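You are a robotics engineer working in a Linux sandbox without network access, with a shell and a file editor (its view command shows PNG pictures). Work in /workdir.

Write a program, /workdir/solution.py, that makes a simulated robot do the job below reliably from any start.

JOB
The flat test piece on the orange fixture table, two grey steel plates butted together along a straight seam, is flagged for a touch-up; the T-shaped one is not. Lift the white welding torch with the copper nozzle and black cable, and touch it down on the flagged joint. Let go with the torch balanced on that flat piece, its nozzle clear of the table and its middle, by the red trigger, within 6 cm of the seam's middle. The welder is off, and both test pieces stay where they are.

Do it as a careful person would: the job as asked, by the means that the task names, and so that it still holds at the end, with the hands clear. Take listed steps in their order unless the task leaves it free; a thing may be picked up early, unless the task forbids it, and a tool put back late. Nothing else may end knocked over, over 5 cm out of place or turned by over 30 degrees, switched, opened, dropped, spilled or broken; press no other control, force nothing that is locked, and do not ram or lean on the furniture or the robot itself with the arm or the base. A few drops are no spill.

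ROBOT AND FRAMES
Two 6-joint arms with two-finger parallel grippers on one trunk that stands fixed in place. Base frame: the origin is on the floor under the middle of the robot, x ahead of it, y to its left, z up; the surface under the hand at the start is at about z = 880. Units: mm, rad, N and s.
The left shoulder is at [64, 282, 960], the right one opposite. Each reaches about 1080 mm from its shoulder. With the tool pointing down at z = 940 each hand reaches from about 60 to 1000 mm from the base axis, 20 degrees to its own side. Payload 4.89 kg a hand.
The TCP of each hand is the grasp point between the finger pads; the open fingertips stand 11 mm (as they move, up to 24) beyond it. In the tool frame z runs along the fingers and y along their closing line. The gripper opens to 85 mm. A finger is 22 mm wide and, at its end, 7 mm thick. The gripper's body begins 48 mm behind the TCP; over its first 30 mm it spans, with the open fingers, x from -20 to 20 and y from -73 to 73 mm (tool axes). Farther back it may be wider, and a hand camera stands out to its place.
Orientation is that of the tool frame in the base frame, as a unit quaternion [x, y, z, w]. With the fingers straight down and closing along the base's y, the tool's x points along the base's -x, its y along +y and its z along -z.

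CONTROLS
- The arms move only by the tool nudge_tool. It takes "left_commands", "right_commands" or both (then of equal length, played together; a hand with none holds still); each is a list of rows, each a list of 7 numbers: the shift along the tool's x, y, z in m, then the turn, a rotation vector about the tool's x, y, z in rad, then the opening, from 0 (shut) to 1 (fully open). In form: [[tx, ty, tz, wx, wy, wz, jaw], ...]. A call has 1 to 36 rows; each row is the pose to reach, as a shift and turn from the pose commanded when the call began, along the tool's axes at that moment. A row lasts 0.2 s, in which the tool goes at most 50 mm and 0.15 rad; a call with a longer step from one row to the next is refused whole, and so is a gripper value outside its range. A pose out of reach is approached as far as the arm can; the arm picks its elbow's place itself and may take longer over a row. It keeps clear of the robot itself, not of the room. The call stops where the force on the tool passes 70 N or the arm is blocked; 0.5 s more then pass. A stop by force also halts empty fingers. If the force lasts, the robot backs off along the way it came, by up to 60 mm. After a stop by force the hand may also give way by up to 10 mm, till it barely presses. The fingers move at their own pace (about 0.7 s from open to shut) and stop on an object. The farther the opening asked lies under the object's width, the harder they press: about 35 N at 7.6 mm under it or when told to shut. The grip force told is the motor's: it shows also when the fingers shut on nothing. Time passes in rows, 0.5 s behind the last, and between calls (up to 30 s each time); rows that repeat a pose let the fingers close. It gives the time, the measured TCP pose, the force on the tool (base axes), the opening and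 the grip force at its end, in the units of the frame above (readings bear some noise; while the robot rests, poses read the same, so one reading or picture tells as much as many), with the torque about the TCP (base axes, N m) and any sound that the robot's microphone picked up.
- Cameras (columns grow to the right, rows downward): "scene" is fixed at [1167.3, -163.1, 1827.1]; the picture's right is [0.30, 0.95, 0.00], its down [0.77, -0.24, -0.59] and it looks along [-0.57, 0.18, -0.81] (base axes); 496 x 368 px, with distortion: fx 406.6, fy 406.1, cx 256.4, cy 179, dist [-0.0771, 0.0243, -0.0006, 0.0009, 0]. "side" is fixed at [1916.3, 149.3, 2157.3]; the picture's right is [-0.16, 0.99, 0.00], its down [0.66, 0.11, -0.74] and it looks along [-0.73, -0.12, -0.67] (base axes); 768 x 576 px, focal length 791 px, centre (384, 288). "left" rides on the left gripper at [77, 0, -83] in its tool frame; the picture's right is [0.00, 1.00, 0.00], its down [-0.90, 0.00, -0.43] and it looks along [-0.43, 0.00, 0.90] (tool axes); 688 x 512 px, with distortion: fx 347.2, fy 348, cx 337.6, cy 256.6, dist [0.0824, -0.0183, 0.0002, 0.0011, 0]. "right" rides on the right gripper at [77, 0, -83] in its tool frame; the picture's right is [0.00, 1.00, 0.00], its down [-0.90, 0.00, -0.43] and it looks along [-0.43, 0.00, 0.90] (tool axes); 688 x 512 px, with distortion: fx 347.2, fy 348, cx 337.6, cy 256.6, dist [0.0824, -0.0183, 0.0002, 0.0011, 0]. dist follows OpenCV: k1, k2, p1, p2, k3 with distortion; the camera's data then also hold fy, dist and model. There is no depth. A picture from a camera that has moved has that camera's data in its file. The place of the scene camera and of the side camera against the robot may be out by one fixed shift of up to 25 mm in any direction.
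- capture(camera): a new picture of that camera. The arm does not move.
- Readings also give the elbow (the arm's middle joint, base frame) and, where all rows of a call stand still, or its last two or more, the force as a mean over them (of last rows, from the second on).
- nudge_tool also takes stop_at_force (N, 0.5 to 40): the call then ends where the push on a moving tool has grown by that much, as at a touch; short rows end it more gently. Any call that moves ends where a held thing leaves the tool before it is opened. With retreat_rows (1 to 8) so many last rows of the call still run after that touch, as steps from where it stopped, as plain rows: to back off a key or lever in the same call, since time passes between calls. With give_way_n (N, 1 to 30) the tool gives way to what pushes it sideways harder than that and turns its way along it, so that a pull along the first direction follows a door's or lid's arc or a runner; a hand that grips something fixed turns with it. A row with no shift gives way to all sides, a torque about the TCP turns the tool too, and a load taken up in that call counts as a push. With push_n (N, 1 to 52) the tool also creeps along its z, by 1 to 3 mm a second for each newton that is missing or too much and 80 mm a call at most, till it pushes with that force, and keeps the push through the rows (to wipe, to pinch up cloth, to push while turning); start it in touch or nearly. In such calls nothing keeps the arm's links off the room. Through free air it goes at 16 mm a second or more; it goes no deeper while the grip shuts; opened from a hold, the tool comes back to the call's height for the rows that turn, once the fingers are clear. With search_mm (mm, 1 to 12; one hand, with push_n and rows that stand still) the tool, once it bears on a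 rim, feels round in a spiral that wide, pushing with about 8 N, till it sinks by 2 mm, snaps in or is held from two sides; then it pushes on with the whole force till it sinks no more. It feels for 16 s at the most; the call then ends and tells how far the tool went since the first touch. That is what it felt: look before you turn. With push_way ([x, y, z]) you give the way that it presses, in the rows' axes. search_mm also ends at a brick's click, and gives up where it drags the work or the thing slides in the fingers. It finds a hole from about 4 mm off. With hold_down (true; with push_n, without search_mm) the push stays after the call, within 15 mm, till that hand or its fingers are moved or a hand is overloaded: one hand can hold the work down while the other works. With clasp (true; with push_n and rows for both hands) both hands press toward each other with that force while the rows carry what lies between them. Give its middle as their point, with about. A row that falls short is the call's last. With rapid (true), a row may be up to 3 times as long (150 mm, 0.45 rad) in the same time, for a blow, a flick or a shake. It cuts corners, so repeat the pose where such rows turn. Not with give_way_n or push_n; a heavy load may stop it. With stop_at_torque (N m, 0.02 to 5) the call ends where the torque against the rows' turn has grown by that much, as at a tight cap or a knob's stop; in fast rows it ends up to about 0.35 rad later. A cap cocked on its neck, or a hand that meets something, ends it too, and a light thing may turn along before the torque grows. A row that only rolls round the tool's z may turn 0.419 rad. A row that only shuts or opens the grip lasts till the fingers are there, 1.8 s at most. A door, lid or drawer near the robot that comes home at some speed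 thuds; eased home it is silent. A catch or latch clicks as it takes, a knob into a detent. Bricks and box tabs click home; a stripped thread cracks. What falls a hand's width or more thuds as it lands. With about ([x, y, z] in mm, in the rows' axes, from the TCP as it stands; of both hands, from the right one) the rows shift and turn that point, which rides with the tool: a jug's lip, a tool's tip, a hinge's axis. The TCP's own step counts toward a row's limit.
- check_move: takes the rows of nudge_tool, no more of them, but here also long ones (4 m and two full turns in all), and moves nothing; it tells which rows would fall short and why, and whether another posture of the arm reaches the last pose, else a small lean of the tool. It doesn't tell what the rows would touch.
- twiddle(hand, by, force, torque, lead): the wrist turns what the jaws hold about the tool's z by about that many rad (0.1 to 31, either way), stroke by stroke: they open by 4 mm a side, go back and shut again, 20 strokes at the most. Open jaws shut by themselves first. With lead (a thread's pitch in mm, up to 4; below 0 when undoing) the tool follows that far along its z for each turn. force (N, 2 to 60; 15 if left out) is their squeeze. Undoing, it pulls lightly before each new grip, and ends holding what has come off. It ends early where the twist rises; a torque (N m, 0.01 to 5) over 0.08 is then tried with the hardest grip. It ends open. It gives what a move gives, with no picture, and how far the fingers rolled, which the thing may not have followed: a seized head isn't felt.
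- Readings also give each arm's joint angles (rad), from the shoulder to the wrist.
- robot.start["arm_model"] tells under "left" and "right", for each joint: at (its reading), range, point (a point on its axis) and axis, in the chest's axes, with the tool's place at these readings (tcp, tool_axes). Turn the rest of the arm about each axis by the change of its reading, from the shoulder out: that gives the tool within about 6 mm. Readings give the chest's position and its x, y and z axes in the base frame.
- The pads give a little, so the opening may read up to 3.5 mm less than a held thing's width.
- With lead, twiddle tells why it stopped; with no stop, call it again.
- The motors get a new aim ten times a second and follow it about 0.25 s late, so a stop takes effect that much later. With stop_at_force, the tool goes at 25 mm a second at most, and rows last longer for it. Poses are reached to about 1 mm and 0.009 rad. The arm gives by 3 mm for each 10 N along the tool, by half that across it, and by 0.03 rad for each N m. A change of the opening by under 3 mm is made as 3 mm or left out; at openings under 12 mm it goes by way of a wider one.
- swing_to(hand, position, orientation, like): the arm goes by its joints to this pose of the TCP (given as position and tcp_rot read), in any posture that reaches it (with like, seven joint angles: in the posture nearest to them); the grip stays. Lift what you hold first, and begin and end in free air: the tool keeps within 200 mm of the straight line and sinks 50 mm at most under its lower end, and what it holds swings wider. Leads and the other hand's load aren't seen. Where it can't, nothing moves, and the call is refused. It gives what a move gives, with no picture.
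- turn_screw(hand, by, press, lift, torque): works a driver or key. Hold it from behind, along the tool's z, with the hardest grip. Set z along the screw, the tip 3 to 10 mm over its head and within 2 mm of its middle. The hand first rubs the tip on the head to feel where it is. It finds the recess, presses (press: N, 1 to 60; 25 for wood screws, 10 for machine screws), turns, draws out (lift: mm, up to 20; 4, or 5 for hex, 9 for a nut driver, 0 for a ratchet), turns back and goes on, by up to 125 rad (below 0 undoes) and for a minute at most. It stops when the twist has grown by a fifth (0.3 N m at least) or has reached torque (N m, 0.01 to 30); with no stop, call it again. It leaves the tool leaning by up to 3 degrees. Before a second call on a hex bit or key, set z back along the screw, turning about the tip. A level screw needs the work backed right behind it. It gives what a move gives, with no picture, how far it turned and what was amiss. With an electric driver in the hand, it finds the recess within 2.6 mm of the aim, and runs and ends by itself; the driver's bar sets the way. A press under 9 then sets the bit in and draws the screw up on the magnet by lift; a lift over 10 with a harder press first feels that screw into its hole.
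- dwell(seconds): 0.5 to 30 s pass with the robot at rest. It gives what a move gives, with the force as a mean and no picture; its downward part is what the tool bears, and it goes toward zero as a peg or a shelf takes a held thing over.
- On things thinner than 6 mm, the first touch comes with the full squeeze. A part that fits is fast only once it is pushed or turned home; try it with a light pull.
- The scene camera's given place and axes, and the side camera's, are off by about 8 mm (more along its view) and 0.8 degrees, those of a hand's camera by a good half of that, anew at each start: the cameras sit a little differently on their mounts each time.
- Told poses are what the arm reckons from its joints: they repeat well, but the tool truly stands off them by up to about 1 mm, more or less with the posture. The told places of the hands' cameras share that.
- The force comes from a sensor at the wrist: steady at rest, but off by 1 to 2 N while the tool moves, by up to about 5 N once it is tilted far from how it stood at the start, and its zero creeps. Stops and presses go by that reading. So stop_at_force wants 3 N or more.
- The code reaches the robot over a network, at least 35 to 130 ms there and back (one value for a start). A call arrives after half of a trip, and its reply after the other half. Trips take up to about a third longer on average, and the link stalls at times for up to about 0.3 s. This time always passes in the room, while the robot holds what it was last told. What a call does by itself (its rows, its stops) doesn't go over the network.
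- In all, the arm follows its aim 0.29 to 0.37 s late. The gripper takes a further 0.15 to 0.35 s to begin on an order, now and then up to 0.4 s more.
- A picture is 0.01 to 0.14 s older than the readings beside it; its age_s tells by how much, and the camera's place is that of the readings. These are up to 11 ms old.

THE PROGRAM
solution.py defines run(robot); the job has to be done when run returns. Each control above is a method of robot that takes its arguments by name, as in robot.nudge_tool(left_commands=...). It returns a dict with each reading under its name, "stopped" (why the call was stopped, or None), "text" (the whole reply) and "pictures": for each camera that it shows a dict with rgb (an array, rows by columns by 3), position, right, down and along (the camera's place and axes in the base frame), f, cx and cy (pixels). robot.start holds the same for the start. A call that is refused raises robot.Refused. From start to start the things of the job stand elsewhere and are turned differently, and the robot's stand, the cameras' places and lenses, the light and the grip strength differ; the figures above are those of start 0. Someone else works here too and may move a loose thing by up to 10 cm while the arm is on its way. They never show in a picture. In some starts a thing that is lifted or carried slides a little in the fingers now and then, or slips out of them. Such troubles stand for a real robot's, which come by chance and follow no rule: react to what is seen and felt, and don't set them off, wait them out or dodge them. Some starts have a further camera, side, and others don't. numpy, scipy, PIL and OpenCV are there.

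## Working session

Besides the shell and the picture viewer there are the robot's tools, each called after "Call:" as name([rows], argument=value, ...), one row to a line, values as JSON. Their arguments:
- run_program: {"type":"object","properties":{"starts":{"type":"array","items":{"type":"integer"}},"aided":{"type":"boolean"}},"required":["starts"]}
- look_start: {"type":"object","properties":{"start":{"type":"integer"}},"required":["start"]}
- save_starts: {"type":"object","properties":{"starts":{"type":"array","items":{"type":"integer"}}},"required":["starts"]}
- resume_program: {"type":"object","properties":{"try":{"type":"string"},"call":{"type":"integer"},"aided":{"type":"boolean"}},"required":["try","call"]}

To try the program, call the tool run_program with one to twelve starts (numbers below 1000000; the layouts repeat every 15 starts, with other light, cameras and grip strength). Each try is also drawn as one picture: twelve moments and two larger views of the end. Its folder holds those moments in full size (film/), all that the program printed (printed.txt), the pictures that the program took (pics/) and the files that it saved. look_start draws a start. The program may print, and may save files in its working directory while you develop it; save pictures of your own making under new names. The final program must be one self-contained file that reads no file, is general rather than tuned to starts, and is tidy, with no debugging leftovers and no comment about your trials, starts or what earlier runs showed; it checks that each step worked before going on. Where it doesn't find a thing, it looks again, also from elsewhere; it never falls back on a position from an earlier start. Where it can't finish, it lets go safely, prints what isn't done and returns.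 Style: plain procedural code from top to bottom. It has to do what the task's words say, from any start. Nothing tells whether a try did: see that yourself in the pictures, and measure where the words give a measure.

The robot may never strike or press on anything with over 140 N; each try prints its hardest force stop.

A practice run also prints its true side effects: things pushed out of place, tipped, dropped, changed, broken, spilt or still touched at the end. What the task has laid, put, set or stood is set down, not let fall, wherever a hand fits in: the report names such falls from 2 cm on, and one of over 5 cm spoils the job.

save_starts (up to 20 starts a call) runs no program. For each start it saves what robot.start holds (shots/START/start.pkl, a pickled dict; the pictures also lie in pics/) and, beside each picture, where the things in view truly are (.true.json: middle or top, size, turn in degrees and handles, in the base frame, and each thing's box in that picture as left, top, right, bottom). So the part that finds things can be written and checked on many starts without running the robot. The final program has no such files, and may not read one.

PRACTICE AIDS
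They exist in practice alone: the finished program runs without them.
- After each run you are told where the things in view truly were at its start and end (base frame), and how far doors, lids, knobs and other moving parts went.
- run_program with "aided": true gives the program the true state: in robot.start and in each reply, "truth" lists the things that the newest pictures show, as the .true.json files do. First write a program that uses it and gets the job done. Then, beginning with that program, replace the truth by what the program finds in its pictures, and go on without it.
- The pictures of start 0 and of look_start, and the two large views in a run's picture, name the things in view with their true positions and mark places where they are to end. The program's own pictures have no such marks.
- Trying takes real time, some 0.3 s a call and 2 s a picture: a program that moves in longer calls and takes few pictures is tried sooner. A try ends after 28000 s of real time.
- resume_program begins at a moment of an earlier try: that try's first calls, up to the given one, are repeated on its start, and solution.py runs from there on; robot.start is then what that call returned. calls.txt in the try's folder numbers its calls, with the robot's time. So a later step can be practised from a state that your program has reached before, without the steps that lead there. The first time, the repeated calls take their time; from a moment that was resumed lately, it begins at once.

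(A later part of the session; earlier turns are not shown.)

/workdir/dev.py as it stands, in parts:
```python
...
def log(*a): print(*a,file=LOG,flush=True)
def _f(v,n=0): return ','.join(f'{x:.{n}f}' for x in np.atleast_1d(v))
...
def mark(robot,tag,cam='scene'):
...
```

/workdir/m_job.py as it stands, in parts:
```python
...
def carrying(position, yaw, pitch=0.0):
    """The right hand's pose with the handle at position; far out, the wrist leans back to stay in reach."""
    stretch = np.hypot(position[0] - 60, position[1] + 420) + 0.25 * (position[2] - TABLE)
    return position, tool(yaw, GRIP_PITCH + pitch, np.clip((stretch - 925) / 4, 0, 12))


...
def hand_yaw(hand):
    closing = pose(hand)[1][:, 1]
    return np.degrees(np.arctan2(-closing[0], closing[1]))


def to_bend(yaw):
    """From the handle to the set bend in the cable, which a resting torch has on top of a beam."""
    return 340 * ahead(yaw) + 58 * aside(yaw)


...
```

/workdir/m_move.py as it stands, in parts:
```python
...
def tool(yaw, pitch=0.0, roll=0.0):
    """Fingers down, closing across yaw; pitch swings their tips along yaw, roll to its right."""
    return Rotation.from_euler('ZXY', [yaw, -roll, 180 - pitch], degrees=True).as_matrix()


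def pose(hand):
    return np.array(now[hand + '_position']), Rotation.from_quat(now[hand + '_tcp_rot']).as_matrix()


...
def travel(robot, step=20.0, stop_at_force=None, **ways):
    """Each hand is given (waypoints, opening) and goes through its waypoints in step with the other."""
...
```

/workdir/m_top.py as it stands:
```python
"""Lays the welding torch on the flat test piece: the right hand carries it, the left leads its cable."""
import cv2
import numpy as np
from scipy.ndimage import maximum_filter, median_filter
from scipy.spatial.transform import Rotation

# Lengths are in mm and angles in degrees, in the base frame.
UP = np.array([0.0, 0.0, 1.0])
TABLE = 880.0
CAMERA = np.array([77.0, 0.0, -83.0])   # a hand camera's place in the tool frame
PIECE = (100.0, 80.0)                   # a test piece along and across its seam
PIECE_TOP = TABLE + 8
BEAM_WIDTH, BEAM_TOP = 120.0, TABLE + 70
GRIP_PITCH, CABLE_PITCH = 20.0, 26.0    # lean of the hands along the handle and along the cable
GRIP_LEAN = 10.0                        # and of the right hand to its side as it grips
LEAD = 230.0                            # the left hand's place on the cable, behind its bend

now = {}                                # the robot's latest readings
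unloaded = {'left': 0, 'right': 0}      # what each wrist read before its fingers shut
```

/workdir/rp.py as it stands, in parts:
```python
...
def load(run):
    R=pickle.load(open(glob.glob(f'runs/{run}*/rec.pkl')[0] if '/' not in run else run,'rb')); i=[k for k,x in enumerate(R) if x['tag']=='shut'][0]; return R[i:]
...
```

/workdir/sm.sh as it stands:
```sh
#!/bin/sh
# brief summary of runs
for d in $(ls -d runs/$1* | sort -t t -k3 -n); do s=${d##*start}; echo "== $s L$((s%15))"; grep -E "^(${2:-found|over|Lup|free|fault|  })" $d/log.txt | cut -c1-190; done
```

Call:
run_program(starts=[47,54,58,59,48,53], aided=true)

```text
start 47: the program ran to its end; ended at 115 s after 57 calls; force stops 0; side effects: none; picture: runs/029_start47/film.png
truly, at the start (base frame, mm): welding torch middle [869.0, -214.0, 896.0], turned -50.0 degrees; butt joint test piece middle [545.0, 58.0, 884.0], turned -132.0 degrees; toggle clamp arm middle [630.0, -435.0, 1013.0], turned to -0.1 degrees (shut -3.0, open 78.0); clamp piston rod middle [540.0, -435.0, 968.0], slid to -0.1 (shut -4.0, open 50.0); steel beam workpiece middle [722.0, 215.0, 925.0], turned -90.0 degrees; T-joint test piece middle [495.0, 390.0, 902.0], turned -90.0 degrees; clamp valve lever middle [309.0, -306.0, 848.0], turned to 50.0 degrees (shut -50.0, open 50.0); side pusher valve lever middle [309.0, -151.0, 848.0], turned to 50.0 degrees (shut -50.0, open 50.0); side pusher pad middle [807.0, -35.0, 930.0], slid to 1.0 (shut -22.0, open 3.0); welding torch nozzle middle [834.0, -353.0, 896.0], turned -50.0 degrees; side pusher pad middle [807.0, -515.0, 930.0], slid to 1.0 (shut -22.0, open 3.0); clamp piston rod middle [890.0, -435.0, 968.0], slid to -0.1 (shut -4.0, open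 50.0); side pusher pad middle [807.0, 425.0, 930.0], slid to 1.0 (shut -22.0, open 3.0); welding torch trigger middle [880.0, -175.0, 896.0], slid to -0.0 (shut 0.0, open 4.0); end pusher valve lever middle [309.0, -499.0, 848.0], turned to -50.0 degrees (shut -50.0, open 50.0)
truly, at the end (base frame, mm): welding torch middle [524.0, 49.0, 903.0], turned -52.0 degrees; butt joint test piece middle [545.0, 58.0, 884.0], turned -132.0 degrees; toggle clamp arm middle [630.0, -435.0, 1013.0], turned to -0.1 degrees (shut -3.0, open 78.0); clamp piston rod middle [540.0, -435.0, 968.0], slid to -0.1 (shut -4.0, open 50.0); clamp piston rod middle [890.0, -435.0, 968.0], slid to -0.1 (shut -4.0, open 50.0); side pusher pad middle [807.0, -515.0, 930.0], slid to 1.0 (shut -22.0, open 3.0); side pusher pad middle [807.0, 425.0, 930.0], slid to 1.0 (shut -22.0, open 3.0); T-joint test piece middle [495.0, 390.0, 902.0], turned -90.0 degrees; welding torch nozzle middle [484.0, -90.0, 903.0], turned -52.0 degrees; toggle clamp arm middle [980.0, -435.0, 1013.0], turned to -0.1 degrees (shut -3.0, open 78.0)
truly, parts that move: toggle clamp arm turns from -3 (shut) to 78 (open) degrees: -0.1 at the start, -0.1 to -0.1 on the way, -0.1 at the end; clamp piston rod slides from -4 (shut) to 50 (open) mm: -0.1 at the start, -0.1 to -0.1 on the way, -0.1 at the end; clamp valve lever turns from -50 (shut) to 50 (open) degrees: 50 at the start, 50 to 50 on the way, 50 at the end; side pusher valve lever turns from -50 (shut) to 50 (open) degrees: 50 at the start, 50 to 50 on the way, 50 at the end; side pusher pad slides from -22 (shut) to 3 (open) mm: 1 at the start, 0.9 to 1 on the way, 1 at the end; welding torch trigger slides from 0 (shut) to 4 (open) mm: -0 at the start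, -0 to -0 on the way, -0 at the end; end pusher valve lever turns from -50 (shut) to 50 (open) degrees: -50 at the start, -50 to -50 on the way, -50 at the end; toggle clamp arm turns from -3 (shut) to 78 (open) degrees: -0.1 at the start, -0.1 to -0.1 on the way, -0.1 at the end

start 54: the program ran to its end; ended at 62 s after 35 calls; force stops 0; side effects: none; picture: runs/029_start54/film.png
truly, at the start (base frame, mm): welding torch middle [819.0, -213.0, 896.0], turned -50.0 degrees; butt joint test piece middle [517.0, 48.0, 884.0], turned 79.0 degrees; toggle clamp arm middle [580.0, -435.0, 1013.0], turned to -0.1 degrees (shut -3.0, open 78.0); clamp piston rod middle [490.0, -435.0, 968.0], slid to -0.1 (shut -4.0, open 50.0); steel beam workpiece middle [672.0, 215.0, 925.0], turned -90.0 degrees; clamp piston rod middle [840.0, -435.0, 968.0], slid to -0.1 (shut -4.0, open 50.0); welding torch nozzle middle [784.0, -353.0, 896.0], turned -50.0 degrees; side pusher pad middle [757.0, -515.0, 930.0], slid to 1.0 (shut -22.0, open 3.0); toggle clamp arm middle [930.0, -435.0, 1013.0], turned to -0.1 degrees (shut -3.0, open 78.0); side pusher pad middle [757.0, -35.0, 930.0], slid to 1.0 (shut -22.0, open 3.0); welding torch trigger middle [830.0, -175.0, 896.0], slid to -0.0 (shut 0.0, open 4.0); side pusher pad middle [715.0, -648.0, 930.0], slid to 0.9 (shut -22.0, open 3.0); T-joint test piece middle [445.0, 390.0, 902.0], turned -90.0 degrees; end pusher pad middle [637.0, -715.0, 929.0], slid to 0.8 (shut -22.0, open 3.0); side pusher pad middle [757.0, 425.0, 930.0], slid to 1.0 (shut -22.0, open 3.0)
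truly, at the end (base frame, mm): welding torch middle [790.0, -196.0, 901.0], turned -57.0 degrees; butt joint test piece middle [517.0, 48.0, 884.0], turned 79.0 degrees; toggle clamp arm middle [580.0, -435.0, 1013.0], turned to -0.1 degrees (shut -3.0, open 78.0); toggle clamp arm middle [581.0, 795.0, 1013.0], turned to -0.1 degrees (shut -3.0, open 78.0); clamp piston rod middle [490.0, -435.0, 968.0], slid to -0.1 (shut -4.0, open 50.0); clamp piston rod middle [490.0, 795.0, 968.0], slid to -0.1 (shut -4.0, open 50.0); welding torch nozzle middle [738.0, -331.0, 895.0], turned -56.0 degrees; clamp piston rod middle [840.0, -435.0, 968.0], slid to -0.1 (shut -4.0, open 50.0); side pusher pad middle [757.0, -515.0, 930.0], slid to 1.0 (shut -22.0, open 3.0); side pusher pad middle [757.0, 425.0, 930.0], slid to 1.0 (shut -22.0, open 3.0); clamp piston rod middle [840.0, 795.0, 968.0], slid to -0.1 (shut -4.0, open 50.0); toggle clamp arm middle [930.0, -435.0, 1013.0], turned to -0.1 degrees (shut -3.0, open 78.0); welding torch trigger middle [805.0, -160.0, 902.0], slid to -0.0 (shut 0.0, open 4.0); side pusher pad middle [757.0, 870.0, 930.0], slid to 1.0 (shut -22.0, open 3.0); T-joint test piece middle [445.0, 390.0, 902.0], turned -90.0 degrees; toggle clamp arm middle [931.0, 795.0, 1013.0], turned to -0.1 degrees (shut -3.0, open 78.0)
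truly, parts that move: toggle clamp arm turns from -3 (shut) to 78 (open) degrees: -0.1 at the start, -0.1 to -0.1 on the way, -0.1 at the end; clamp piston rod slides from -4 (shut) to 50 (open) mm: -0.1 at the start, -0.1 to -0.1 on the way, -0.1 at the end; side pusher pad slides from -22 (shut) to 3 (open) mm: 1 at the start, 0.9 to 1 on the way, 1 at the end; toggle clamp arm turns from -3 (shut) to 78 (open) degrees: -0.1 at the start, -0.1 to -0.1 on the way, -0.1 at the end; welding torch trigger slides from 0 (shut) to 4 (open) mm: -0 at the start, -0 to -0 on the way, -0 at the end; end pusher pad slides from -22 (shut) to 3 (open) mm: 0.8 at the start, 0.8 to 0.8 on the way, 0.8 at the end; side pusher valve lever turns from -50 (shut) to 50 (open) degrees: 50 at the start, 50 to 50 on the way, 50 at the end; toggle clamp arm turns from -3 (shut) to 78 (open) degrees: -0.1 at the start, -0.1 to -0.1 on the way, -0.1 at the end

start 58: the program ran to its end; ended at 119 s after 60 calls; force stops 0; side effects: none; picture: runs/029_start58/film.png
truly, at the start (base frame, mm): welding torch middle [869.0, -164.0, 896.0], turned -50.0 degrees; butt joint test piece middle [503.0, 180.0, 884.0], turned -20.0 degrees; steel beam workpiece middle [722.0, 265.0, 925.0], turned -90.0 degrees; toggle clamp arm middle [631.0, -385.0, 1013.0], turned to -0.1 degrees (shut -3.0, open 78.0); clamp piston rod middle [540.0, -385.0, 968.0], slid to -0.1 (shut -4.0, open 50.0); T-joint test piece middle [495.0, 440.0, 902.0], turned -90.0 degrees; side pusher pad middle [807.0, 15.0, 930.0], slid to 1.0 (shut -22.0, open 3.0); side pusher pad middle [807.0, 475.0, 930.0], slid to 1.0 (shut -22.0, open 3.0); welding torch nozzle middle [834.0, -303.0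, 896.0], turned -50.0 degrees; clamp valve lever middle [309.0, -256.0, 848.0], turned to 50.0 degrees (shut -50.0, open 50.0); clamp piston rod middle [890.0, -385.0, 968.0], slid to -0.1 (shut -4.0, open 50.0); side pusher valve lever middle [309.0, -101.0, 848.0], turned to 50.0 degrees (shut -50.0, open 50.0); side pusher pad middle [807.0, -465.0, 930.0], slid to 1.0 (shut -22.0, open 3.0); welding torch trigger middle [880.0, -125.0, 896.0], slid to -0.0 (shut 0.0, open 4.0)
truly, at the end (base frame, mm): welding torch middle [484.0, 176.0, 904.0], turned -59.0 degrees; butt joint test piece middle [503.0, 180.0, 884.0], turned -20.0 degrees; toggle clamp arm middle [631.0, -385.0, 1013.0], turned to -0.1 degrees (shut -3.0, open 78.0); clamp piston rod middle [540.0, -385.0, 968.0], slid to -0.1 (shut -4.0, open 50.0); toggle clamp arm middle [631.0, 845.0, 1013.0], turned to -0.1 degrees (shut -3.0, open 78.0); clamp piston rod middle [540.0, 845.0, 968.0], slid to -0.1 (shut -4.0, open 50.0); side pusher pad middle [807.0, -465.0, 930.0], slid to 1.0 (shut -22.0, open 3.0); side pusher pad middle [807.0, 475.0, 930.0], slid to 1.0 (shut -22.0, open 3.0); T-joint test piece middle [495.0, 440.0, 902.0], turned -90.0 degrees; clamp piston rod middle [890.0, -385.0, 968.0], slid to -0.1 (shut -4.0, open 50.0); side pusher pad middle [765.0, -598.0, 930.0], slid to 0.9 (shut -22.0, open 3.0); toggle clamp arm middle [981.0, -385.0, 1013.0], turned to -0.1 degrees (shut -3.0, open 78.0); end pusher pad middle [687.0, -665.0, 929.0], slid to 0.8 (shut -22.0, open 3.0)
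truly, parts that move: toggle clamp arm turns from -3 (shut) to 78 (open) degrees: -0.1 at the start, -0.1 to -0.1 on the way, -0.1 at the end; clamp piston rod slides from -4 (shut) to 50 (open) mm: -0.1 at the start, -0.1 to -0.1 on the way, -0.1 at the end; side pusher pad slides from -22 (shut) to 3 (open) mm: 1 at the start, 0.9 to 1 on the way, 0.9 at the end; clamp valve lever turns from -50 (shut) to 50 (open) degrees: 50 at the start, 50 to 50 on the way, 50 at the end; side pusher valve lever turns from -50 (shut) to 50 (open) degrees: 50 at the start, 50 to 50 on the way, 50 at the end; welding torch trigger slides from 0 (shut) to 4 (open) mm: -0 at the start, -0 to -0 on the way, -0 at the end; toggle clamp arm turns from -3 (shut) to 78 (open) degrees: -0.1 at the start, -0.1 to -0.1 on the way, -0.1 at the end; toggle clamp arm turns from -3 (shut) to 78 (open) degrees: -0.1 at the start, -0.1 to -0.1 on the way, -0.1 at the end

start 59: the program ran to its end; ended at 137 s after 74 calls; force stops 0; side effects: none; picture: runs/029_start59/film.png
truly, at the start (base frame, mm): welding torch middle [869.0, -214.0, 896.0], turned -50.0 degrees; butt joint test piece middle [481.0, 28.0, 884.0], turned 21.0 degrees; toggle clamp arm middle [630.0, -435.0, 1013.0], turned to -0.1 degrees (shut -3.0, open 78.0); clamp piston rod middle [540.0, -435.0, 968.0], slid to -0.1 (shut -4.0, open 50.0); steel beam workpiece middle [722.0, 215.0, 925.0], turned -90.0 degrees; welding torch nozzle middle [834.0, -353.0, 896.0], turned -50.0 degrees; T-joint test piece middle [495.0, 390.0, 902.0], turned -90.0 degrees; side pusher pad middle [807.0, -35.0, 930.0], slid to 1.0 (shut -22.0, open 3.0); welding torch trigger middle [880.0, -175.0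, 896.0], slid to -0.0 (shut 0.0, open 4.0); clamp piston rod middle [890.0, -435.0, 968.0], slid to -0.1 (shut -4.0, open 50.0); side pusher pad middle [807.0, -515.0, 930.0], slid to 1.0 (shut -22.0, open 3.0); clamp valve lever middle [309.0, -306.0, 848.0], turned to 50.0 degrees (shut -50.0, open 50.0); side pusher valve lever middle [309.0, -151.0, 848.0], turned to 50.0 degrees (shut -50.0, open 50.0); toggle clamp arm middle [980.0, -435.0, 1013.0], turned to -0.1 degrees (shut -3.0, open 78.0); end pusher valve lever middle [309.0, -499.0, 848.0], turned to -50.0 degrees (shut -50.0, open 50.0); side pusher pad middle [807.0, 425.0, 930.0], slid to 1.0 (shut -22.0, open 3.0)
truly, at the end (base frame, mm): welding torch middle [463.0, 40.0, 904.0], turned -64.0 degrees; butt joint test piece middle [481.0, 28.0, 884.0], turned 21.0 degrees; toggle clamp arm middle [630.0, -435.0, 1013.0], turned to -0.1 degrees (shut -3.0, open 78.0); toggle clamp arm middle [631.0, 795.0, 1013.0], turned to -0.1 degrees (shut -3.0, open 78.0); clamp piston rod middle [540.0, -435.0, 968.0], slid to -0.1 (shut -4.0, open 50.0); clamp piston rod middle [540.0, 795.0, 968.0], slid to -0.1 (shut -4.0, open 50.0); clamp piston rod middle [890.0, -435.0, 968.0], slid to -0.1 (shut -4.0, open 50.0); side pusher pad middle [807.0, -515.0, 930.0], slid to 1.0 (shut -22.0, open 3.0); side pusher pad middle [807.0, 425.0, 930.0], slid to 1.0 (shut -22.0, open 3.0); T-joint test piece middle [495.0, 390.0, 902.0], turned -90.0 degrees; clamp piston rod middle [890.0, 795.0, 968.0], slid to -0.1 (shut -4.0, open 50.0); side pusher pad middle [807.0, 870.0, 930.0], slid to 1.0 (shut -22.0, open 3.0); welding torch nozzle middle [396.0, -88.0, 903.0], turned -64.0 degrees; toggle clamp arm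 middle [980.0, -435.0, 1013.0], turned to -0.1 degrees (shut -3.0, open 78.0); side pusher pad middle [765.0, -648.0, 930.0], slid to 0.9 (shut -22.0, open 3.0); side pusher pad middle [807.0, -35.0, 930.0], slid to 1.0 (shut -22.0, open 3.0)
truly, parts that move: toggle clamp arm turns from -3 (shut) to 78 (open) degrees: -0.1 at the start, -0.1 to -0.1 on the way, -0.1 at the end; clamp piston rod slides from -4 (shut) to 50 (open) mm: -0.1 at the start, -0.1 to -0.1 on the way, -0.1 at the end; side pusher pad slides from -22 (shut) to 3 (open) mm: 1 at the start, 0.9 to 1 on the way, 1 at the end; welding torch trigger slides from 0 (shut) to 4 (open) mm: -0 at the start, -0 to -0 on the way, -0 at the end; clamp valve lever turns from -50 (shut) to 50 (open) degrees: 50 at the start, 50 to 50 on the way, 50 at the end; side pusher valve lever turns from -50 (shut) to 50 (open) degrees: 50 at the start, 50 to 50 on the way, 50 at the end; toggle clamp arm turns from -3 (shut) to 78 (open) degrees: -0.1 at the start, -0.1 to -0.1 on the way, -0.1 at the end; end pusher valve lever turns from -50 (shut) to 50 (open) degrees: -50 at the start, -50 to -50 on the way, -50 at the end

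start 48: the program ran to its end; ended at 177 s after 97 calls; force stops 0; side effects: none; picture: runs/029_start48/film.png
truly, at the start (base frame, mm): welding torch middle [869.0, -264.0, 896.0], turned -50.0 degrees; butt joint test piece middle [508.0, -63.0, 884.0], turned 33.0 degrees; toggle clamp arm middle [630.0, -485.0, 1013.0], turned to -0.1 degrees (shut -3.0, open 78.0); clamp piston rod middle [540.0, -485.0, 968.0], slid to -0.1 (shut -4.0, open 50.0); steel beam workpiece middle [722.0, 165.0, 925.0], turned -90.0 degrees; side pusher pad middle [807.0, -565.0, 930.0], slid to 1.0 (shut -22.0, open 3.0); side pusher pad middle [765.0, -698.0, 930.0], slid to 0.9 (shut -22.0, open 3.0); clamp piston rod middle [890.0, -485.0, 968.0], slid to -0.1 (shut -4.0, open 50.0); T-joint test piece middle [495.0, 340.0, 902.0], turned -90.0 degrees; end pusher pad middle [687.0, -765.0, 929.0], slid to 0.8 (shut -22.0, open 3.0); welding torch nozzle middle [834.0, -403.0, 896.0], turned -50.0 degrees; side pusher pad middle [807.0, -85.0, 930.0], slid to 1.0 (shut -22.0, open 3.0); toggle clamp arm middle [980.0, -485.0, 1013.0], turned to -0.1 degrees (shut -3.0, open 78.0); side pusher pad middle [807.0, 375.0, 930.0], slid to 1.0 (shut -22.0, open 3.0); end pusher valve lever middle [309.0, -549.0, 848.0], turned to -50.0 degrees (shut -50.0, open 50.0)
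truly, at the end (base frame, mm): welding torch middle [487.0, -65.0, 903.0], turned -58.0 degrees; butt joint test piece middle [508.0, -63.0, 884.0], turned 33.0 degrees; toggle clamp arm middle [630.0, -485.0, 1013.0], turned to -0.1 degrees (shut -3.0, open 78.0); clamp piston rod middle [540.0, -485.0, 968.0], slid to -0.1 (shut -4.0, open 50.0); welding torch nozzle middle [433.0, -199.0, 902.0], turned -58.0 degrees; clamp piston rod middle [890.0, -485.0, 968.0], slid to -0.1 (shut -4.0, open 50.0); side pusher pad middle [807.0, -565.0, 930.0], slid to 1.0 (shut -22.0, open 3.0); side pusher pad middle [807.0, 375.0, 930.0], slid to 1.0 (shut -22.0, open 3.0); side pusher pad middle [807.0, -85.0, 930.0], slid to 1.0 (shut -22.0, open 3.0); T-joint test piece middle [495.0, 340.0, 902.0], turned -90.0 degrees; welding torch trigger middle [503.0, -29.0, 903.0], slid to -0.0 (shut 0.0, open 4.0)
truly, parts that move: toggle clamp arm turns from -3 (shut) to 78 (open) degrees: -0.1 at the start, -0.1 to -0.1 on the way, -0.1 at the end; clamp piston rod slides from -4 (shut) to 50 (open) mm: -0.1 at the start, -0.1 to -0.1 on the way, -0.1 at the end; side pusher pad slides from -22 (shut) to 3 (open) mm: 1 at the start, 0.9 to 1 on the way, 1 at the end; end pusher pad slides from -22 (shut) to 3 (open) mm: 0.8 at the start, 0.8 to 0.8 on the way, 0.8 at the end; toggle clamp arm turns from -3 (shut) to 78 (open) degrees: -0.1 at the start, -0.1 to -0.1 on the way, -0.1 at the end; end pusher valve lever turns from -50 (shut) to 50 (open) degrees: -50 at the start, -50 to -50 on the way, -50 at the end; welding torch trigger slides from 0 (shut) to 4 (open) mm: -0 at the start, -0 to -0 on the way, -0 at the end; side pusher valve lever turns from -50 (shut)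 to 50 (open) degrees: 50 at the start, 50 to 50 on the way, 50 at the end

start 53: the program ran to its end; ended at 67 s after 37 calls; force stops 0; side effects: torch was dropped, not set down; picture: runs/029_start53/film.png
truly, at the start (base frame, mm): welding torch middle [869.0, -264.0, 896.0], turned -50.0 degrees; butt joint test piece middle [471.0, 11.0, 884.0], turned 36.0 degrees; toggle clamp arm middle [630.0, -485.0, 1013.0], turned to -0.1 degrees (shut -3.0, open 78.0); clamp piston rod middle [540.0, -485.0, 968.0], slid to -0.1 (shut -4.0, open 50.0); welding torch nozzle middle [834.0, -403.0, 896.0], turned -50.0 degrees; steel beam workpiece middle [722.0, 165.0, 925.0], turned -90.0 degrees; clamp piston rod middle [890.0, -485.0, 968.0], slid to -0.1 (shut -4.0, open 50.0); side pusher pad middle [807.0, -565.0, 930.0], slid to 1.0 (shut -22.0, open 3.0); T-joint test piece middle [495.0, 340.0, 902.0], turned -90.0 degrees; welding torch trigger middle [880.0, -225.0, 896.0], slid to -0.0 (shut 0.0, open 4.0); toggle clamp arm middle [980.0, -485.0, 1013.0], turned to -0.1 degrees (shut -3.0, open 78.0); side pusher pad middle [807.0, -85.0, 930.0], slid to 1.0 (shut -22.0, open 3.0); side pusher pad middle [765.0, -698.0, 930.0], slid to 0.9 (shut -22.0, open 3.0); side pusher pad middle [807.0, 375.0, 930.0], slid to 1.0 (shut -22.0, open 3.0); clamp valve lever middle [309.0, -356.0, 848.0], turned to 50.0 degrees (shut -50.0, open 50.0); end pusher pad middle [687.0, -765.0, 929.0], slid to 0.8 (shut -22.0, open 3.0)
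truly, at the end (base frame, mm): welding torch middle [862.0, -251.0, 897.0], turned -52.0 degrees; butt joint test piece middle [471.0, 11.0, 884.0], turned 36.0 degrees; toggle clamp arm middle [631.0, 745.0, 1013.0], turned to -0.1 degrees (shut -3.0, open 78.0); toggle clamp arm middle [630.0, -485.0, 1013.0], turned to -0.1 degrees (shut -3.0, open 78.0); clamp piston rod middle [540.0, 745.0, 968.0], slid to -0.1 (shut -4.0, open 50.0); clamp piston rod middle [540.0, -485.0, 968.0], slid to -0.1 (shut -4.0, open 50.0); welding torch nozzle middle [821.0, -389.0, 891.0], turned -51.0 degrees; clamp piston rod middle [890.0, 745.0, 968.0], slid to -0.1 (shut -4.0, open 50.0); side pusher pad middle [807.0, 820.0, 930.0], slid to 1.0 (shut -22.0, open 3.0); clamp piston rod middle [890.0, -485.0, 968.0], slid to -0.1 (shut -4.0, open 50.0); side pusher pad middle [807.0, -565.0, 930.0], slid to 1.0 (shut -22.0, open 3.0); side pusher pad middle [807.0, -85.0, 930.0], slid to 1.0 (shut -22.0, open 3.0); side pusher pad middle [807.0, 375.0, 930.0], slid to 1.0 (shut -22.0, open 3.0); welding torch trigger middle [875.0, -213.0, 898.0], slid to -0.0 (shut 0.0, open 4.0); T-joint test piece middle [495.0, 340.0, 902.0], turned -90.0 degrees; toggle clamp arm middle [981.0, 745.0, 1013.0], turned to -0.1 degrees (shut -3.0, open 78.0)
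truly, parts that move: toggle clamp arm turns from -3 (shut) to 78 (open) degrees: -0.1 at the start, -0.1 to -0.1 on the way, -0.1 at the end; clamp piston rod slides from -4 (shut) to 50 (open) mm: -0.1 at the start, -0.1 to -0.1 on the way, -0.1 at the end; side pusher pad slides from -22 (shut) to 3 (open) mm: 1 at the start, 0.9 to 1 on the way, 1 at the end; welding torch trigger slides from 0 (shut) to 4 (open) mm: -0 at the start, -0 to -0 on the way, -0 at the end; toggle clamp arm turns from -3 (shut) to 78 (open) degrees: -0.1 at the start, -0.1 to -0.1 on the way, -0.1 at the end; clamp valve lever turns from -50 (shut) to 50 (open) degrees: 50 at the start, 50 to 50 on the way, 50 at the end; end pusher pad slides from -22 (shut) to 3 (open) mm: 0.8 at the start, 0.8 to 0.8 on the way, 0.8 at the end; side pusher valve lever turns from -50 (shut) to 50 (open) degrees: 50 at the start, 50 to 50 on the way, 50 at the end
```

```bash
cd /workdir && ./sm.sh 029 "found|close|shut|stage|over|Lup|free|fault|  |STOP"
```

```text
== 47 L2
found 660 544,56,888
close 913,-132,897,80,0,17 0.72
shut   c19 t38 R 912,-130,909 w36 F -4.5,1.0,9.5 T 913,-135,897 ypr 79.7,0.2,-0.6 clr 6 nz 896 s5 sag12 g28
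stage  c22 t48 R 409,35,992 w36 F 10.8,1.3,-11.2 T 404,32,977 ypr 28.7,5.8,11.5 clr 73 nz 962 s7 sag14 g29
over   c33 t73 R 555,250,1045 w36 F 2.9,2.6,-10.5 L 902,671,1084 w25 F 7.0,-9.3,-3.5 T 554,245,1026 ypr 72.9,14.6,11.0 clr 83 nz 976 s10 sag17 g29
Lup    c46 t92 R 569,131,919 w36 F 0.6,1.4,8.5 T 568,126,905 ypr 80.6,-0.1,8.0 clr 23 nz 911 s5 sag14 g29 d 28
free   c51 t104 T 571,125,905 ypr 77.9,0.1,-2.3 clr 12 nz 903 d 26
   -21,-9,9 562,53,885 11,13,7
fault None
== 48 L3
found 662 508,-62,888
close 913,-185,896,80,0,17 0.75
shut   c19 t37 R 912,-184,908 w36 F -5.8,-1.9,6.1 T 914,-186,896 ypr 79.6,0.0,0.0 clr 6 nz 896 s2 sag12 g21
stage  c22 t47 R 412,38,989 w37 F 11.9,-0.3,-12.9 T 411,38,973 ypr 27.5,5.2,12.7 clr 73 nz 961 s2 sag16 g21
over   c35 t72 R 526,131,1048 w37 F 4.6,3.6,-11.6 L 906,533,1085 w28 F 0.6,-6.2,-2.4 T 528,132,1022 ypr 62.9,3.0,-13.9 clr 105 nz 1000 s-0 sag25 g20
STOP 38 stopped in row 13 (right hand): the held thing left the tool; the commanded pose is now the measured
fault a move was stopped: stopped in row 13 (right hand): the held thing left the tool; the commanded pose is now the measured one
close 560,27,904,74,-0,-22 0.74
shut   c53 t105 R 560,28,912 w36 F -2.3,0.0,-0.3 T 561,28,906 ypr 74.2,1.5,0.0 clr 9 nz 900 s0 sag6 g21 d 21
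stage  c56 t112 R 410,59,989 w36 F 6.0,3.4,-12.8 T 411,59,979 ypr 31.2,3.7,9.8 clr 82 nz 971 s0 sag10 g20
over   c69 t133 R 530,124,1048 w37 F -2.4,-2.2,-13.5 L 912,535,1081 w19 F 12.1,-2.1,-3.5 T 530,124,1038 ypr 68.4,2.1,8.1 clr 147 nz 1035 s-0 sag10 g20
Lup    c86 t156 R 539,5,916 w36 F 1.0,2.5,2.1 T 540,6,905 ypr 75.3,-0.3,8.0 clr 24 nz 912 s-1 sag11 g21 d 27
free   c91 t168 T 541,6,905 ypr 72.4,0.1,-3.4 clr 11 nz 902 d 24
   -20,-1,9 520,-65,880 18,13,10
fault None
== 53 L8
found 667 470,9,888
close 917,-186,896,80,0,16 0.74
shut   c19 t37 R 916,-184,908 w36 F -7.0,-0.9,8.2 T 918,-186,896 ypr 79.7,0.0,0.0 clr 6 nz 896 s2 sag12 g40
STOP 22 stopped in row 4 (right hand): the held thing left the tool; the commanded pose is now the measured 
fault a move was stopped: stopped in row 4 (right hand): the held thing left the tool; the commanded pose is now the measured one
close 913,-182,897,77,0,16 0.75
shut   c33 t59 R 912,-181,908 w36 F -7.5,-1.4,6.4 T 914,-184,899 ypr 76.5,2.1,0.6 clr 0 nz 891 s3 sag9 g40
STOP 36 stopped in row 4 (right hand): the held thing left the tool; the commanded pose is now the measured 
fault a move was stopped: stopped in row 4 (right hand): the held thing left the tool; the commanded pose is now the measured one
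== 54 L9
found 603 516,49,888
close 856,-134,897,80,0,18 0.73
shut   c19 t36 R 858,-133,909 w36 F 4.2,0.1,7.2 T 861,-135,896 ypr 80.8,0.0,0.0 clr 6 nz 896 s2 sag13 g28
STOP 21 stopped in row 8 (right hand): the held thing left the tool; the commanded pose is now the measured 
fault a move was stopped: stopped in row 8 (right hand): the held thing left the tool; the commanded pose is now the measured one
close 834,-128,896,73,-0,21 0.75
shut   c32 t56 R 837,-128,910 w38 F 5.1,-3.7,7.8 T 840,-128,900 ypr 73.2,2.5,6.9 clr 6 nz 895 s-1 sag10 g28
STOP 34 stopped in row 7 (right hand): the held thing left the tool; the commanded pose is now the measured 
fault a move was stopped: stopped in row 7 (right hand): the held thing left the tool; the commanded pose is now the measured one
== 58 L13
found 668 503,179,888
close 917,-87,896,80,0,17 0.74
shut   c19 t39 R 916,-84,909 w36 F -4.8,-1.2,8.5 T 918,-86,896 ypr 79.6,0.0,0.0 clr 6 nz 896 s2 sag13 g41
stage  c22 t49 R 410,37,992 w36 F 8.0,0.7,-12.5 T 414,39,970 ypr 29.3,11.8,12.7 clr 41 nz 932 s1 sag22 g40
over   c33 t74 R 511,350,1044 w36 F -1.0,-3.9,-12.5 L 920,703,1086 w20 F 10.3,-4.1,-2.9 T 513,353,1022 ypr 65.2,10.5,10.9 clr 97 nz 988 s1 sag22 g41
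Lup    c49 t96 R 535,244,926 w36 F 0.4,1.0,7.0 T 537,247,905 ypr 72.9,-0.0,6.9 clr 22 nz 910 s-3 sag20 g40 d 27
free   c54 t109 T 539,247,905 ypr 71.4,0.8,-0.0 clr 12 nz 902 d 23
   -18,-2,7 513,172,880 15,13,8
fault None
== 59 L14
found 654 482,30,888
close 915,-137,897,80,0,9 0.76
shut   c19 t37 R 914,-134,909 w36 F -6.1,-0.1,7.9 T 916,-136,896 ypr 78.9,0.0,0.0 clr 6 nz 896 s2 sag13 g35
STOP 21 stopped in row 7 (right hand): the held thing left the tool; the commanded pose is now the measured 
fault a move was stopped: stopped in row 7 (right hand): the held thing left the tool; the commanded pose is now the measured one
close 913,-134,896,77,0,2 0.67
shut   c32 t58 R 912,-132,909 w36 F -6.3,-0.8,7.7 T 914,-132,898 ypr 76.6,1.5,0.0 clr 1 nz 892 s0 sag11 g36
stage  c35 t68 R 405,37,990 w36 F 12.3,0.7,-12.4 T 405,38,976 ypr 28.0,2.9,11.0 clr 84 nz 972 s0 sag14 g36
over   c46 t92 R 504,220,1047 w36 F 5.7,2.6,-11.3 L 900,610,1086 w22 F 2.7,-7.8,-1.5 T 505,220,1030 ypr 63.0,12.2,10.4 clr 97 nz 989 s3 sag17 g36
Lup    c63 t116 R 519,101,920 w36 F 4.0,2.4,9.5 T 520,102,905 ypr 71.6,-0.2,7.5 clr 23 nz 911 s-1 sag15 g36 d 24
free   c68 t128 T 524,105,905 ypr 66.5,0.5,0.0 clr 13 nz 903 d 25
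   -18,13,20 493,37,892 17,13,9
fault None
```

```bash
cd /workdir && grep -h "^shut" runs/027*/log.txt | cut -c1-130; python3 - <<'E'
import pickle,numpy as np
for run in ('029_start53','029_start54','029_start59','027_start35','027_start37','026_start30'):
    R=pickle.load(open(f'runs/{run}/rec.pkl','rb')); print(run)
    for i,e in enumerate(R):
        if e['r'].get('stopped'):
            for f in R[i-1:i+1]:
                r=f['r']; print('  ',f['n'],f['call'],len(f['args'].get('right_commands',[])),np.round(r['right_position']),r['right_gripper_width'],r['right_finger_force'],r['right_contact_force'],r['right_moment'],r['time_s'],[l for l in r['text'].split('\n') if 'sound' in l or 'heard' in l])
E
```

```text
shut   c19 t38 R 860,-82,905 w37 F 0.5,0.7,3.2 T 861,-85,896 ypr 80.8,0.0,0.0 clr 6 nz 896 s3 sag9 g27
shut   c19 t37 R 914,-134,906 w37 F -0.2,1.0,6.6 T 914,-136,896 ypr 79.6,0.0,0.0 clr 6 nz 896 s2 sag10 g32
shut   c72 t132 R 569,130,916 w36 F -0.3,0.9,-0.6 T 570,130,907 ypr 78.4,1.0,-9.8 clr 3 nz 896 s-0 sag9 g33 d 23
shut   c19 t39 R 914,-187,906 w37 F -3.2,0.4,5.3 T 914,-186,896 ypr 79.5,0.0,0.0 clr 6 nz 896 s-1 sag9 g27
shut   c19 t36 R 916,-132,905 w37 F -0.1,0.6,4.2 T 916,-136,896 ypr 79.0,0.0,0.0 clr 6 nz 896 s4 sag9 g29
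shut   c32 t56 R 922,-130,905 w37 F -5.8,-1.2,3.2 T 923,-133,900 ypr 77.8,2.7,2.3 clr 1 nz 891 s3 sag5 g29
shut   c19 t37 R 914,-79,906 w37 F -4.6,-0.1,7.3 T 913,-85,896 ypr 79.7,0.0,0.0 clr 6 nz 896 s6 sag10 g36
shut   c33 t60 R 784,-45,980 w39 F -3.4,3.2,0.8 T 781,-51,980 ypr 51.4,7.5,24.4 clr 81 nz 967 s6 sag-2 g37
shut   c19 t39 R 914,-180,905 w37 F -0.1,0.2,7.0 T 913,-185,896 ypr 79.7,0.0,0.0 clr 6 nz 896 s5 sag9 g32
shut   c19 t38 R 864,-132,906 w37 F 0.6,1.4,-0.3 T 864,-136,897 ypr 79.1,0.3,-0.0 clr 6 nz 896 s4 sag9 g40
shut   c72 t135 R 537,127,918 w36 F -0.1,0.1,0.0 T 537,125,906 ypr 83.0,0.3,-11.0 clr 4 nz 897 s2 sag12 g41 d 21
shut   c19 t38 R 914,-83,905 w37 F -6.3,-0.2,11.0 T 914,-85,896 ypr 80.0,0.0,0.0 clr 6 nz 896 s2 sag9 g22
shut   c19 t37 R 911,-185,917 w37 F 1.6,1.2,3.0 T 912,-185,896 ypr 80.7,0.0,0.0 clr 6 nz 896 s0 sag21 g28
shut   c19 t37 R 912,-84,905 w37 F 0.0,-2.2,3.8 T 912,-85,896 ypr 80.3,0.0,0.0 clr 6 nz 896 s0 sag9 g34
shut   c72 t131 R 539,247,907 w36 F -1.1,-0.7,-0.1 T 539,244,910 ypr 64.6,4.1,-3.4 clr -2 nz 891 s2 sag-3 g34 d 29
shut   c19 t39 R 917,-132,905 w37 F 0.0,0.7,8.0 T 917,-136,896 ypr 80.2,0.0,0.0 clr 6 nz 896 s4 sag9 g32
shut   c71 t136 R 532,91,907 w36 F -1.1,1.3,0.1 T 530,87,910 ypr 60.2,4.2,-6.3 clr -5 nz 889 s4 sag-3 g32 d 21
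029_start53
   21 nudge_tool 9 [ 909. -184. 1010.] 36.4 39.5 [3.0, 1.2, -12.3] [-0.25, 0.28, -0.48] 39.8 []
   22 nudge_tool 34 [ 867. -164. 1040.] 0.0 31.1 [0.1, 0.7, -0.3] [-0.05, 0.0, 0.0] 41.2 []
   35 nudge_tool 9 [ 906. -181. 1010.] 36.4 39.8 [2.0, 0.9, -12.6] [-0.17, 0.27, -0.32] 61.7 []
   36 nudge_tool 35 [ 864. -159. 1041.] 0.0 31.9 [0.6, 1.2, -0.1] [-0.14, 0.05, 0.0] 63.1 []
029_start54Traceback (most recent call last):
  File "<stdin>", line 7, in <module>
KeyError: 'right_position'
```

View /workdir/runs/029_start53/film.png

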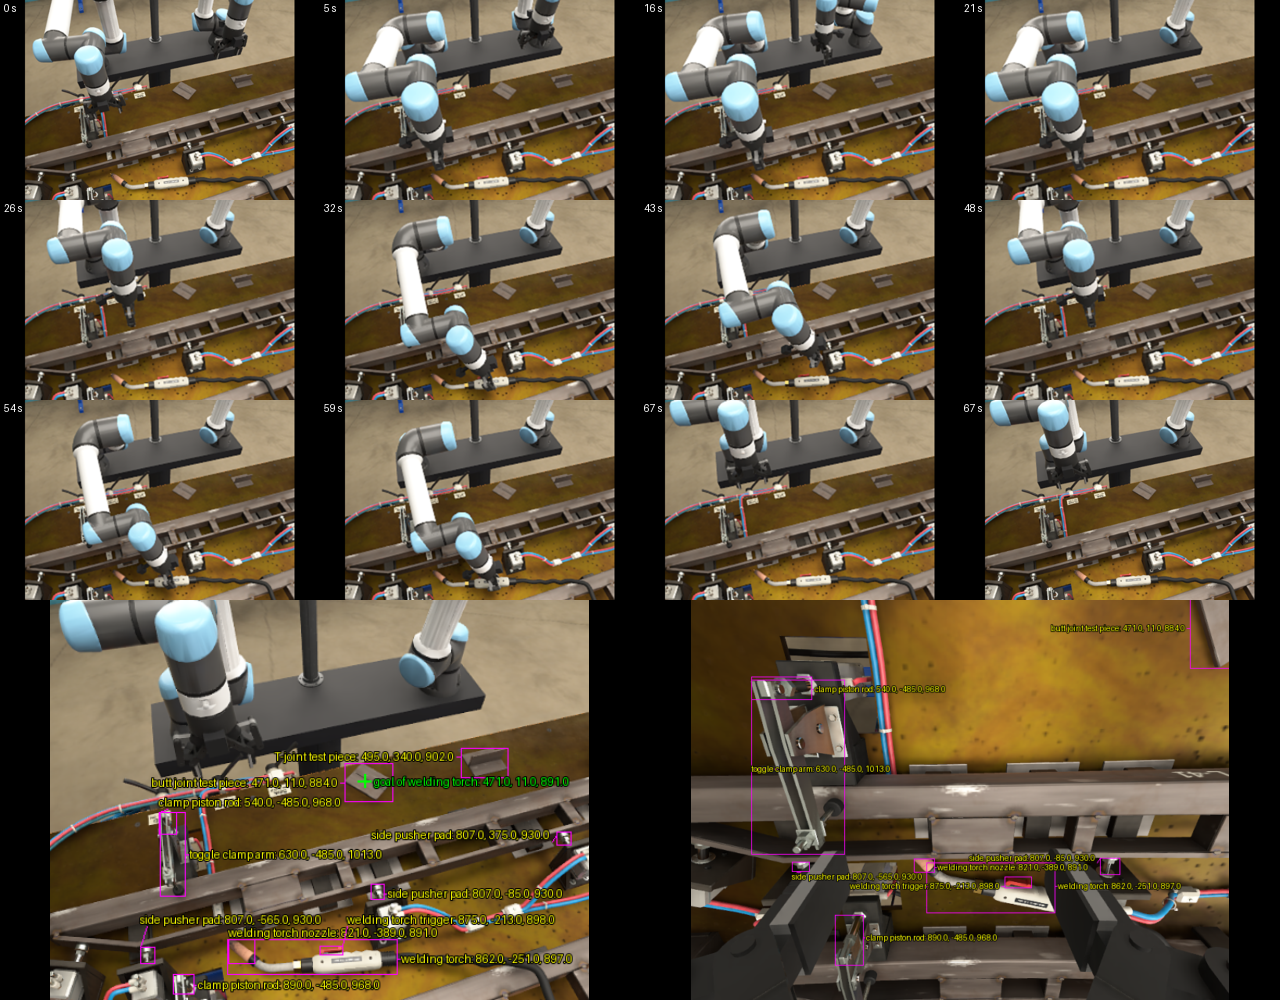

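```bash
cd /workdir && cat > slips.py <<'E'
import pickle,numpy as np,glob,sys
for d in sorted(sum([glob.glob(f'runs/{p}*') for p in sys.argv[1:]],[])):
    try: R=pickle.load(open(d+'/rec.pkl','rb'))
    except Exception: continue
    N=[e for e in R if 'right_position' in e['r']]
    for i,e in enumerate(N):
        if e['r'].get('stopped') and 'left the tool' in e['r']['stopped']:
            print(d[5:],e['r']['stopped'][11:33])
            for f in N[i-1:i+1]:
                r=f['r']; print('  ',f['n'],len(f['args'].get('right_commands',[])),np.round(r['right_position']),r['right_gripper_width'],r['right_finger_force'],r['right_contact_force'],r['right_moment'],r['time_s'])
E
python3 slips.py 02 01; python3 - <<'E'
import pickle
R=pickle.load(open('/workdir/runs/029_start53/rec.pkl','rb')); print(R[21]['r']['text'][:1500])
E
```

```text
time_s: 41.2
left_position: [601.3, 619.1, 1200.4]
left_tcp_rot: [0.002, 1.0, -0.002, 0.001]
left_contact_force: [-0.1, 0.2, -0.1]
left_moment: [-0.04, -0.04, 0.0]
left_gripper_width: 85.1
left_finger_force: 0.0
left_joint angles: [-0.59, 0.175, 0.0, 1.232, 1.407, 1.566, -0.592]
left_elbow: [125.0, 454.9, 1379.1]
right_position: [866.7, -164.1, 1039.6]
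right_tcp_rot: [-0.6, 0.781, 0.107, 0.137]
right_contact_force: [0.1, 0.7, -0.3]
right_moment: [-0.05, 0.0, 0.0]
right_gripper_width: 0.0
right_finger_force: 31.1
right_joint angles: [0.052, 0.792, 0.0, 0.785, 1.688, 1.239, -1.239]
right_elbow: [361.9, -397.0, 1258.9]
right joints allow a turn about the tool's z of: [4.189, -1.745]
chest position: [0.2, -0.0, 959.9]
chest axes: [[1.0, 0.0, -0.0002], [0.0, 1.0, 0.0001], [0.0002, -0.0001, 1.0]]
stopped in row 4 (right hand): the held thing left the tool; the commanded pose is now the measured oneTraceback (most recent call last):
  File "/workdir/slips.py", line 5, in <module>
    N=[e for e in R if 'right_position' in e['r']]
                                           ~^^^^^
KeyError: 'r'
```

```bash
cd /workdir && sed -i "s/if 'right_position' in e\['r'\]/if 'right_position' in e.get('r',{})/" slips.py && python3 slips.py 02 01
```

```text
023_start21 row 24 (right hand): t
   34 0 [410. -14. 989.] 36.7 22.5 [8.2, 2.1, -11.7] [0.14, 0.09, -0.26] 75.2
   35 35 [ 464.  204. 1032.] 0.0 18.4 [0.1, 0.9, 0.1] [-0.1, 0.0, -0.02] 81.0
025_start21 row 22 (right hand): t
   21 10 [ 713.  -42. 1045.] 36.4 22.0 [4.8, 2.2, -12.5] [0.02, 0.08, 0.1] 78.6
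   23 23 [ 925. -132.  949.] 0.0 18.7 [-0.3, 1.1, 0.3] [-0.14, -0.03, -0.02] 83.9
026_start30 row 7 (right hand): th
   19 6 [911. -82. 906.] 36.9 39.1 [3.1, 0.2, 2.2] [-0.03, -0.13, -0.04] 38.3
   20 9 [904. -82. 998.] 0.0 22.9 [-0.5, -0.3, -0.1] [0.0, -0.09, -0.07] 40.1
027_start35 row 6 (right hand): th
   19 6 [ 916. -132.  905.] 36.8 28.6 [-0.1, 0.6, 4.2] [0.02, 0.13, 0.13] 35.9
   21 9 [ 913. -133.  988.] 0.0 23.5 [0.1, 0.9, -1.3] [-0.05, -0.01, 0.01] 37.7
027_start37 row 12 (right hand): t
   21 10 [ 906.  -78. 1010.] 36.9 36.9 [1.8, 1.7, -13.5] [-0.3, 0.24, -0.7] 39.5
   22 34 [ 754.  -32. 1046.] 0.0 22.7 [-0.9, 1.1, 0.0] [-0.12, -0.14, -0.1] 42.4
029_start48 row 13 (right hand): t
   35 28 [ 526.  131. 1048.] 36.7 20.3 [4.6, 3.6, -11.6] [0.11, -0.23, -0.23] 71.9
   38 15 [535.  12. 960.] 0.0 16.1 [0.3, -0.4, -0.5] [0.09, 0.02, -0.01] 75.5
029_start53 row 4 (right hand): th
   21 9 [ 909. -184. 1010.] 36.4 39.5 [3.0, 1.2, -12.3] [-0.25, 0.28, -0.48] 39.8
   22 34 [ 867. -164. 1040.] 0.0 31.1 [0.1, 0.7, -0.3] [-0.05, 0.0, 0.0] 41.2
029_start53 row 4 (right hand): th
   35 9 [ 906. -181. 1010.] 36.4 39.8 [2.0, 0.9, -12.6] [-0.17, 0.27, -0.32] 61.7
   36 35 [ 864. -159. 1041.] 0.0 31.9 [0.6, 1.2, -0.1] [-0.14, 0.05, 0.0] 63.1
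029_start54 row 8 (right hand): th
   19 6 [ 858. -133.  909.] 36.4 27.9 [4.2, 0.1, 7.2] [0.1, -0.17, 0.04] 36.4
   21 9 [ 846. -131. 1010.] 2.0 1.6 [-1.3, 1.4, -1.5] [-0.09, -0.15, -0.03] 38.4
029_start54 row 7 (right hand): th
   32 6 [ 837. -128.  910.] 37.9 27.9 [5.1, -3.7, 7.8] [0.02, -0.12, 0.04] 56.4
   34 9 [ 825. -125.  994.] 0.0 22.5 [-0.5, 0.3, -1.1] [0.03, -0.08, 0.0] 58.2
029_start59 row 7 (right hand): th
   19 6 [ 914. -134.  909.] 36.3 35.3 [-6.1, -0.1, 7.9] [0.14, 0.37, 0.21] 37.2
   21 9 [ 910. -136.  995.] 0.0 26.1 [1.1, -0.4, 0.6] [0.05, 0.16, 0.04] 39.2
```

```bash
cd /workdir && cat > x_job.py <<'E'
def run(robot):
    now.update(robot.start)
    p0,R0=pose('right'); yaw=hand_yaw('right')+3
    def st(p,R):
        try: travel(robot,right=([(p,R)],0))
        except RuntimeError as e: log('X',e,pose('right')[0]); mark(robot,'end','scene'); return True
        mark(robot,'s '+_f(now['right_moment'],2),'scene')
    mark(robot,'0','scene')
    R1=tool(yaw,GRIP_PITCH,GRIP_LEAN)
    above=np.array([p0[0]-10,p0[1],1015]); R2=carrying(above,yaw)[1]
    W=[(p0+[3,0,8],R1),(p0+[3,0,25],R1),(p0+[3,0,41],R1)]
    for u in (.2,.4,.6,.8,1): W.append((W[2][0]+(above-W[2][0])*u,R1@(Rotation.from_matrix(R1.T@R2)**u).as_matrix()))
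    bend=above+to_bend(yaw)
    for u in np.arange(1,9)/25:
        y=yaw+(33-yaw)*u
        W.append(carrying((bend+[25*u,13*u,0]-to_bend(y))*[1,1,0]+(1015+30*min(1,5*u))*UP,y))
    for p,R in W:
        if st(p,R): return
E
cat m_top.py m_move.py m_see.py m_torch.py m_more.py m_job.py x_job.py dev.py > solution.py; sed -n 18,22p runs/029_start53/calls.txt | cut -c1-100
```

```text
18 34.6 s nudge_tool
19 37.2 s nudge_tool
20 37.3 s capture
21 39.8 s nudge_tool
22 41.2 s nudge_tool
```

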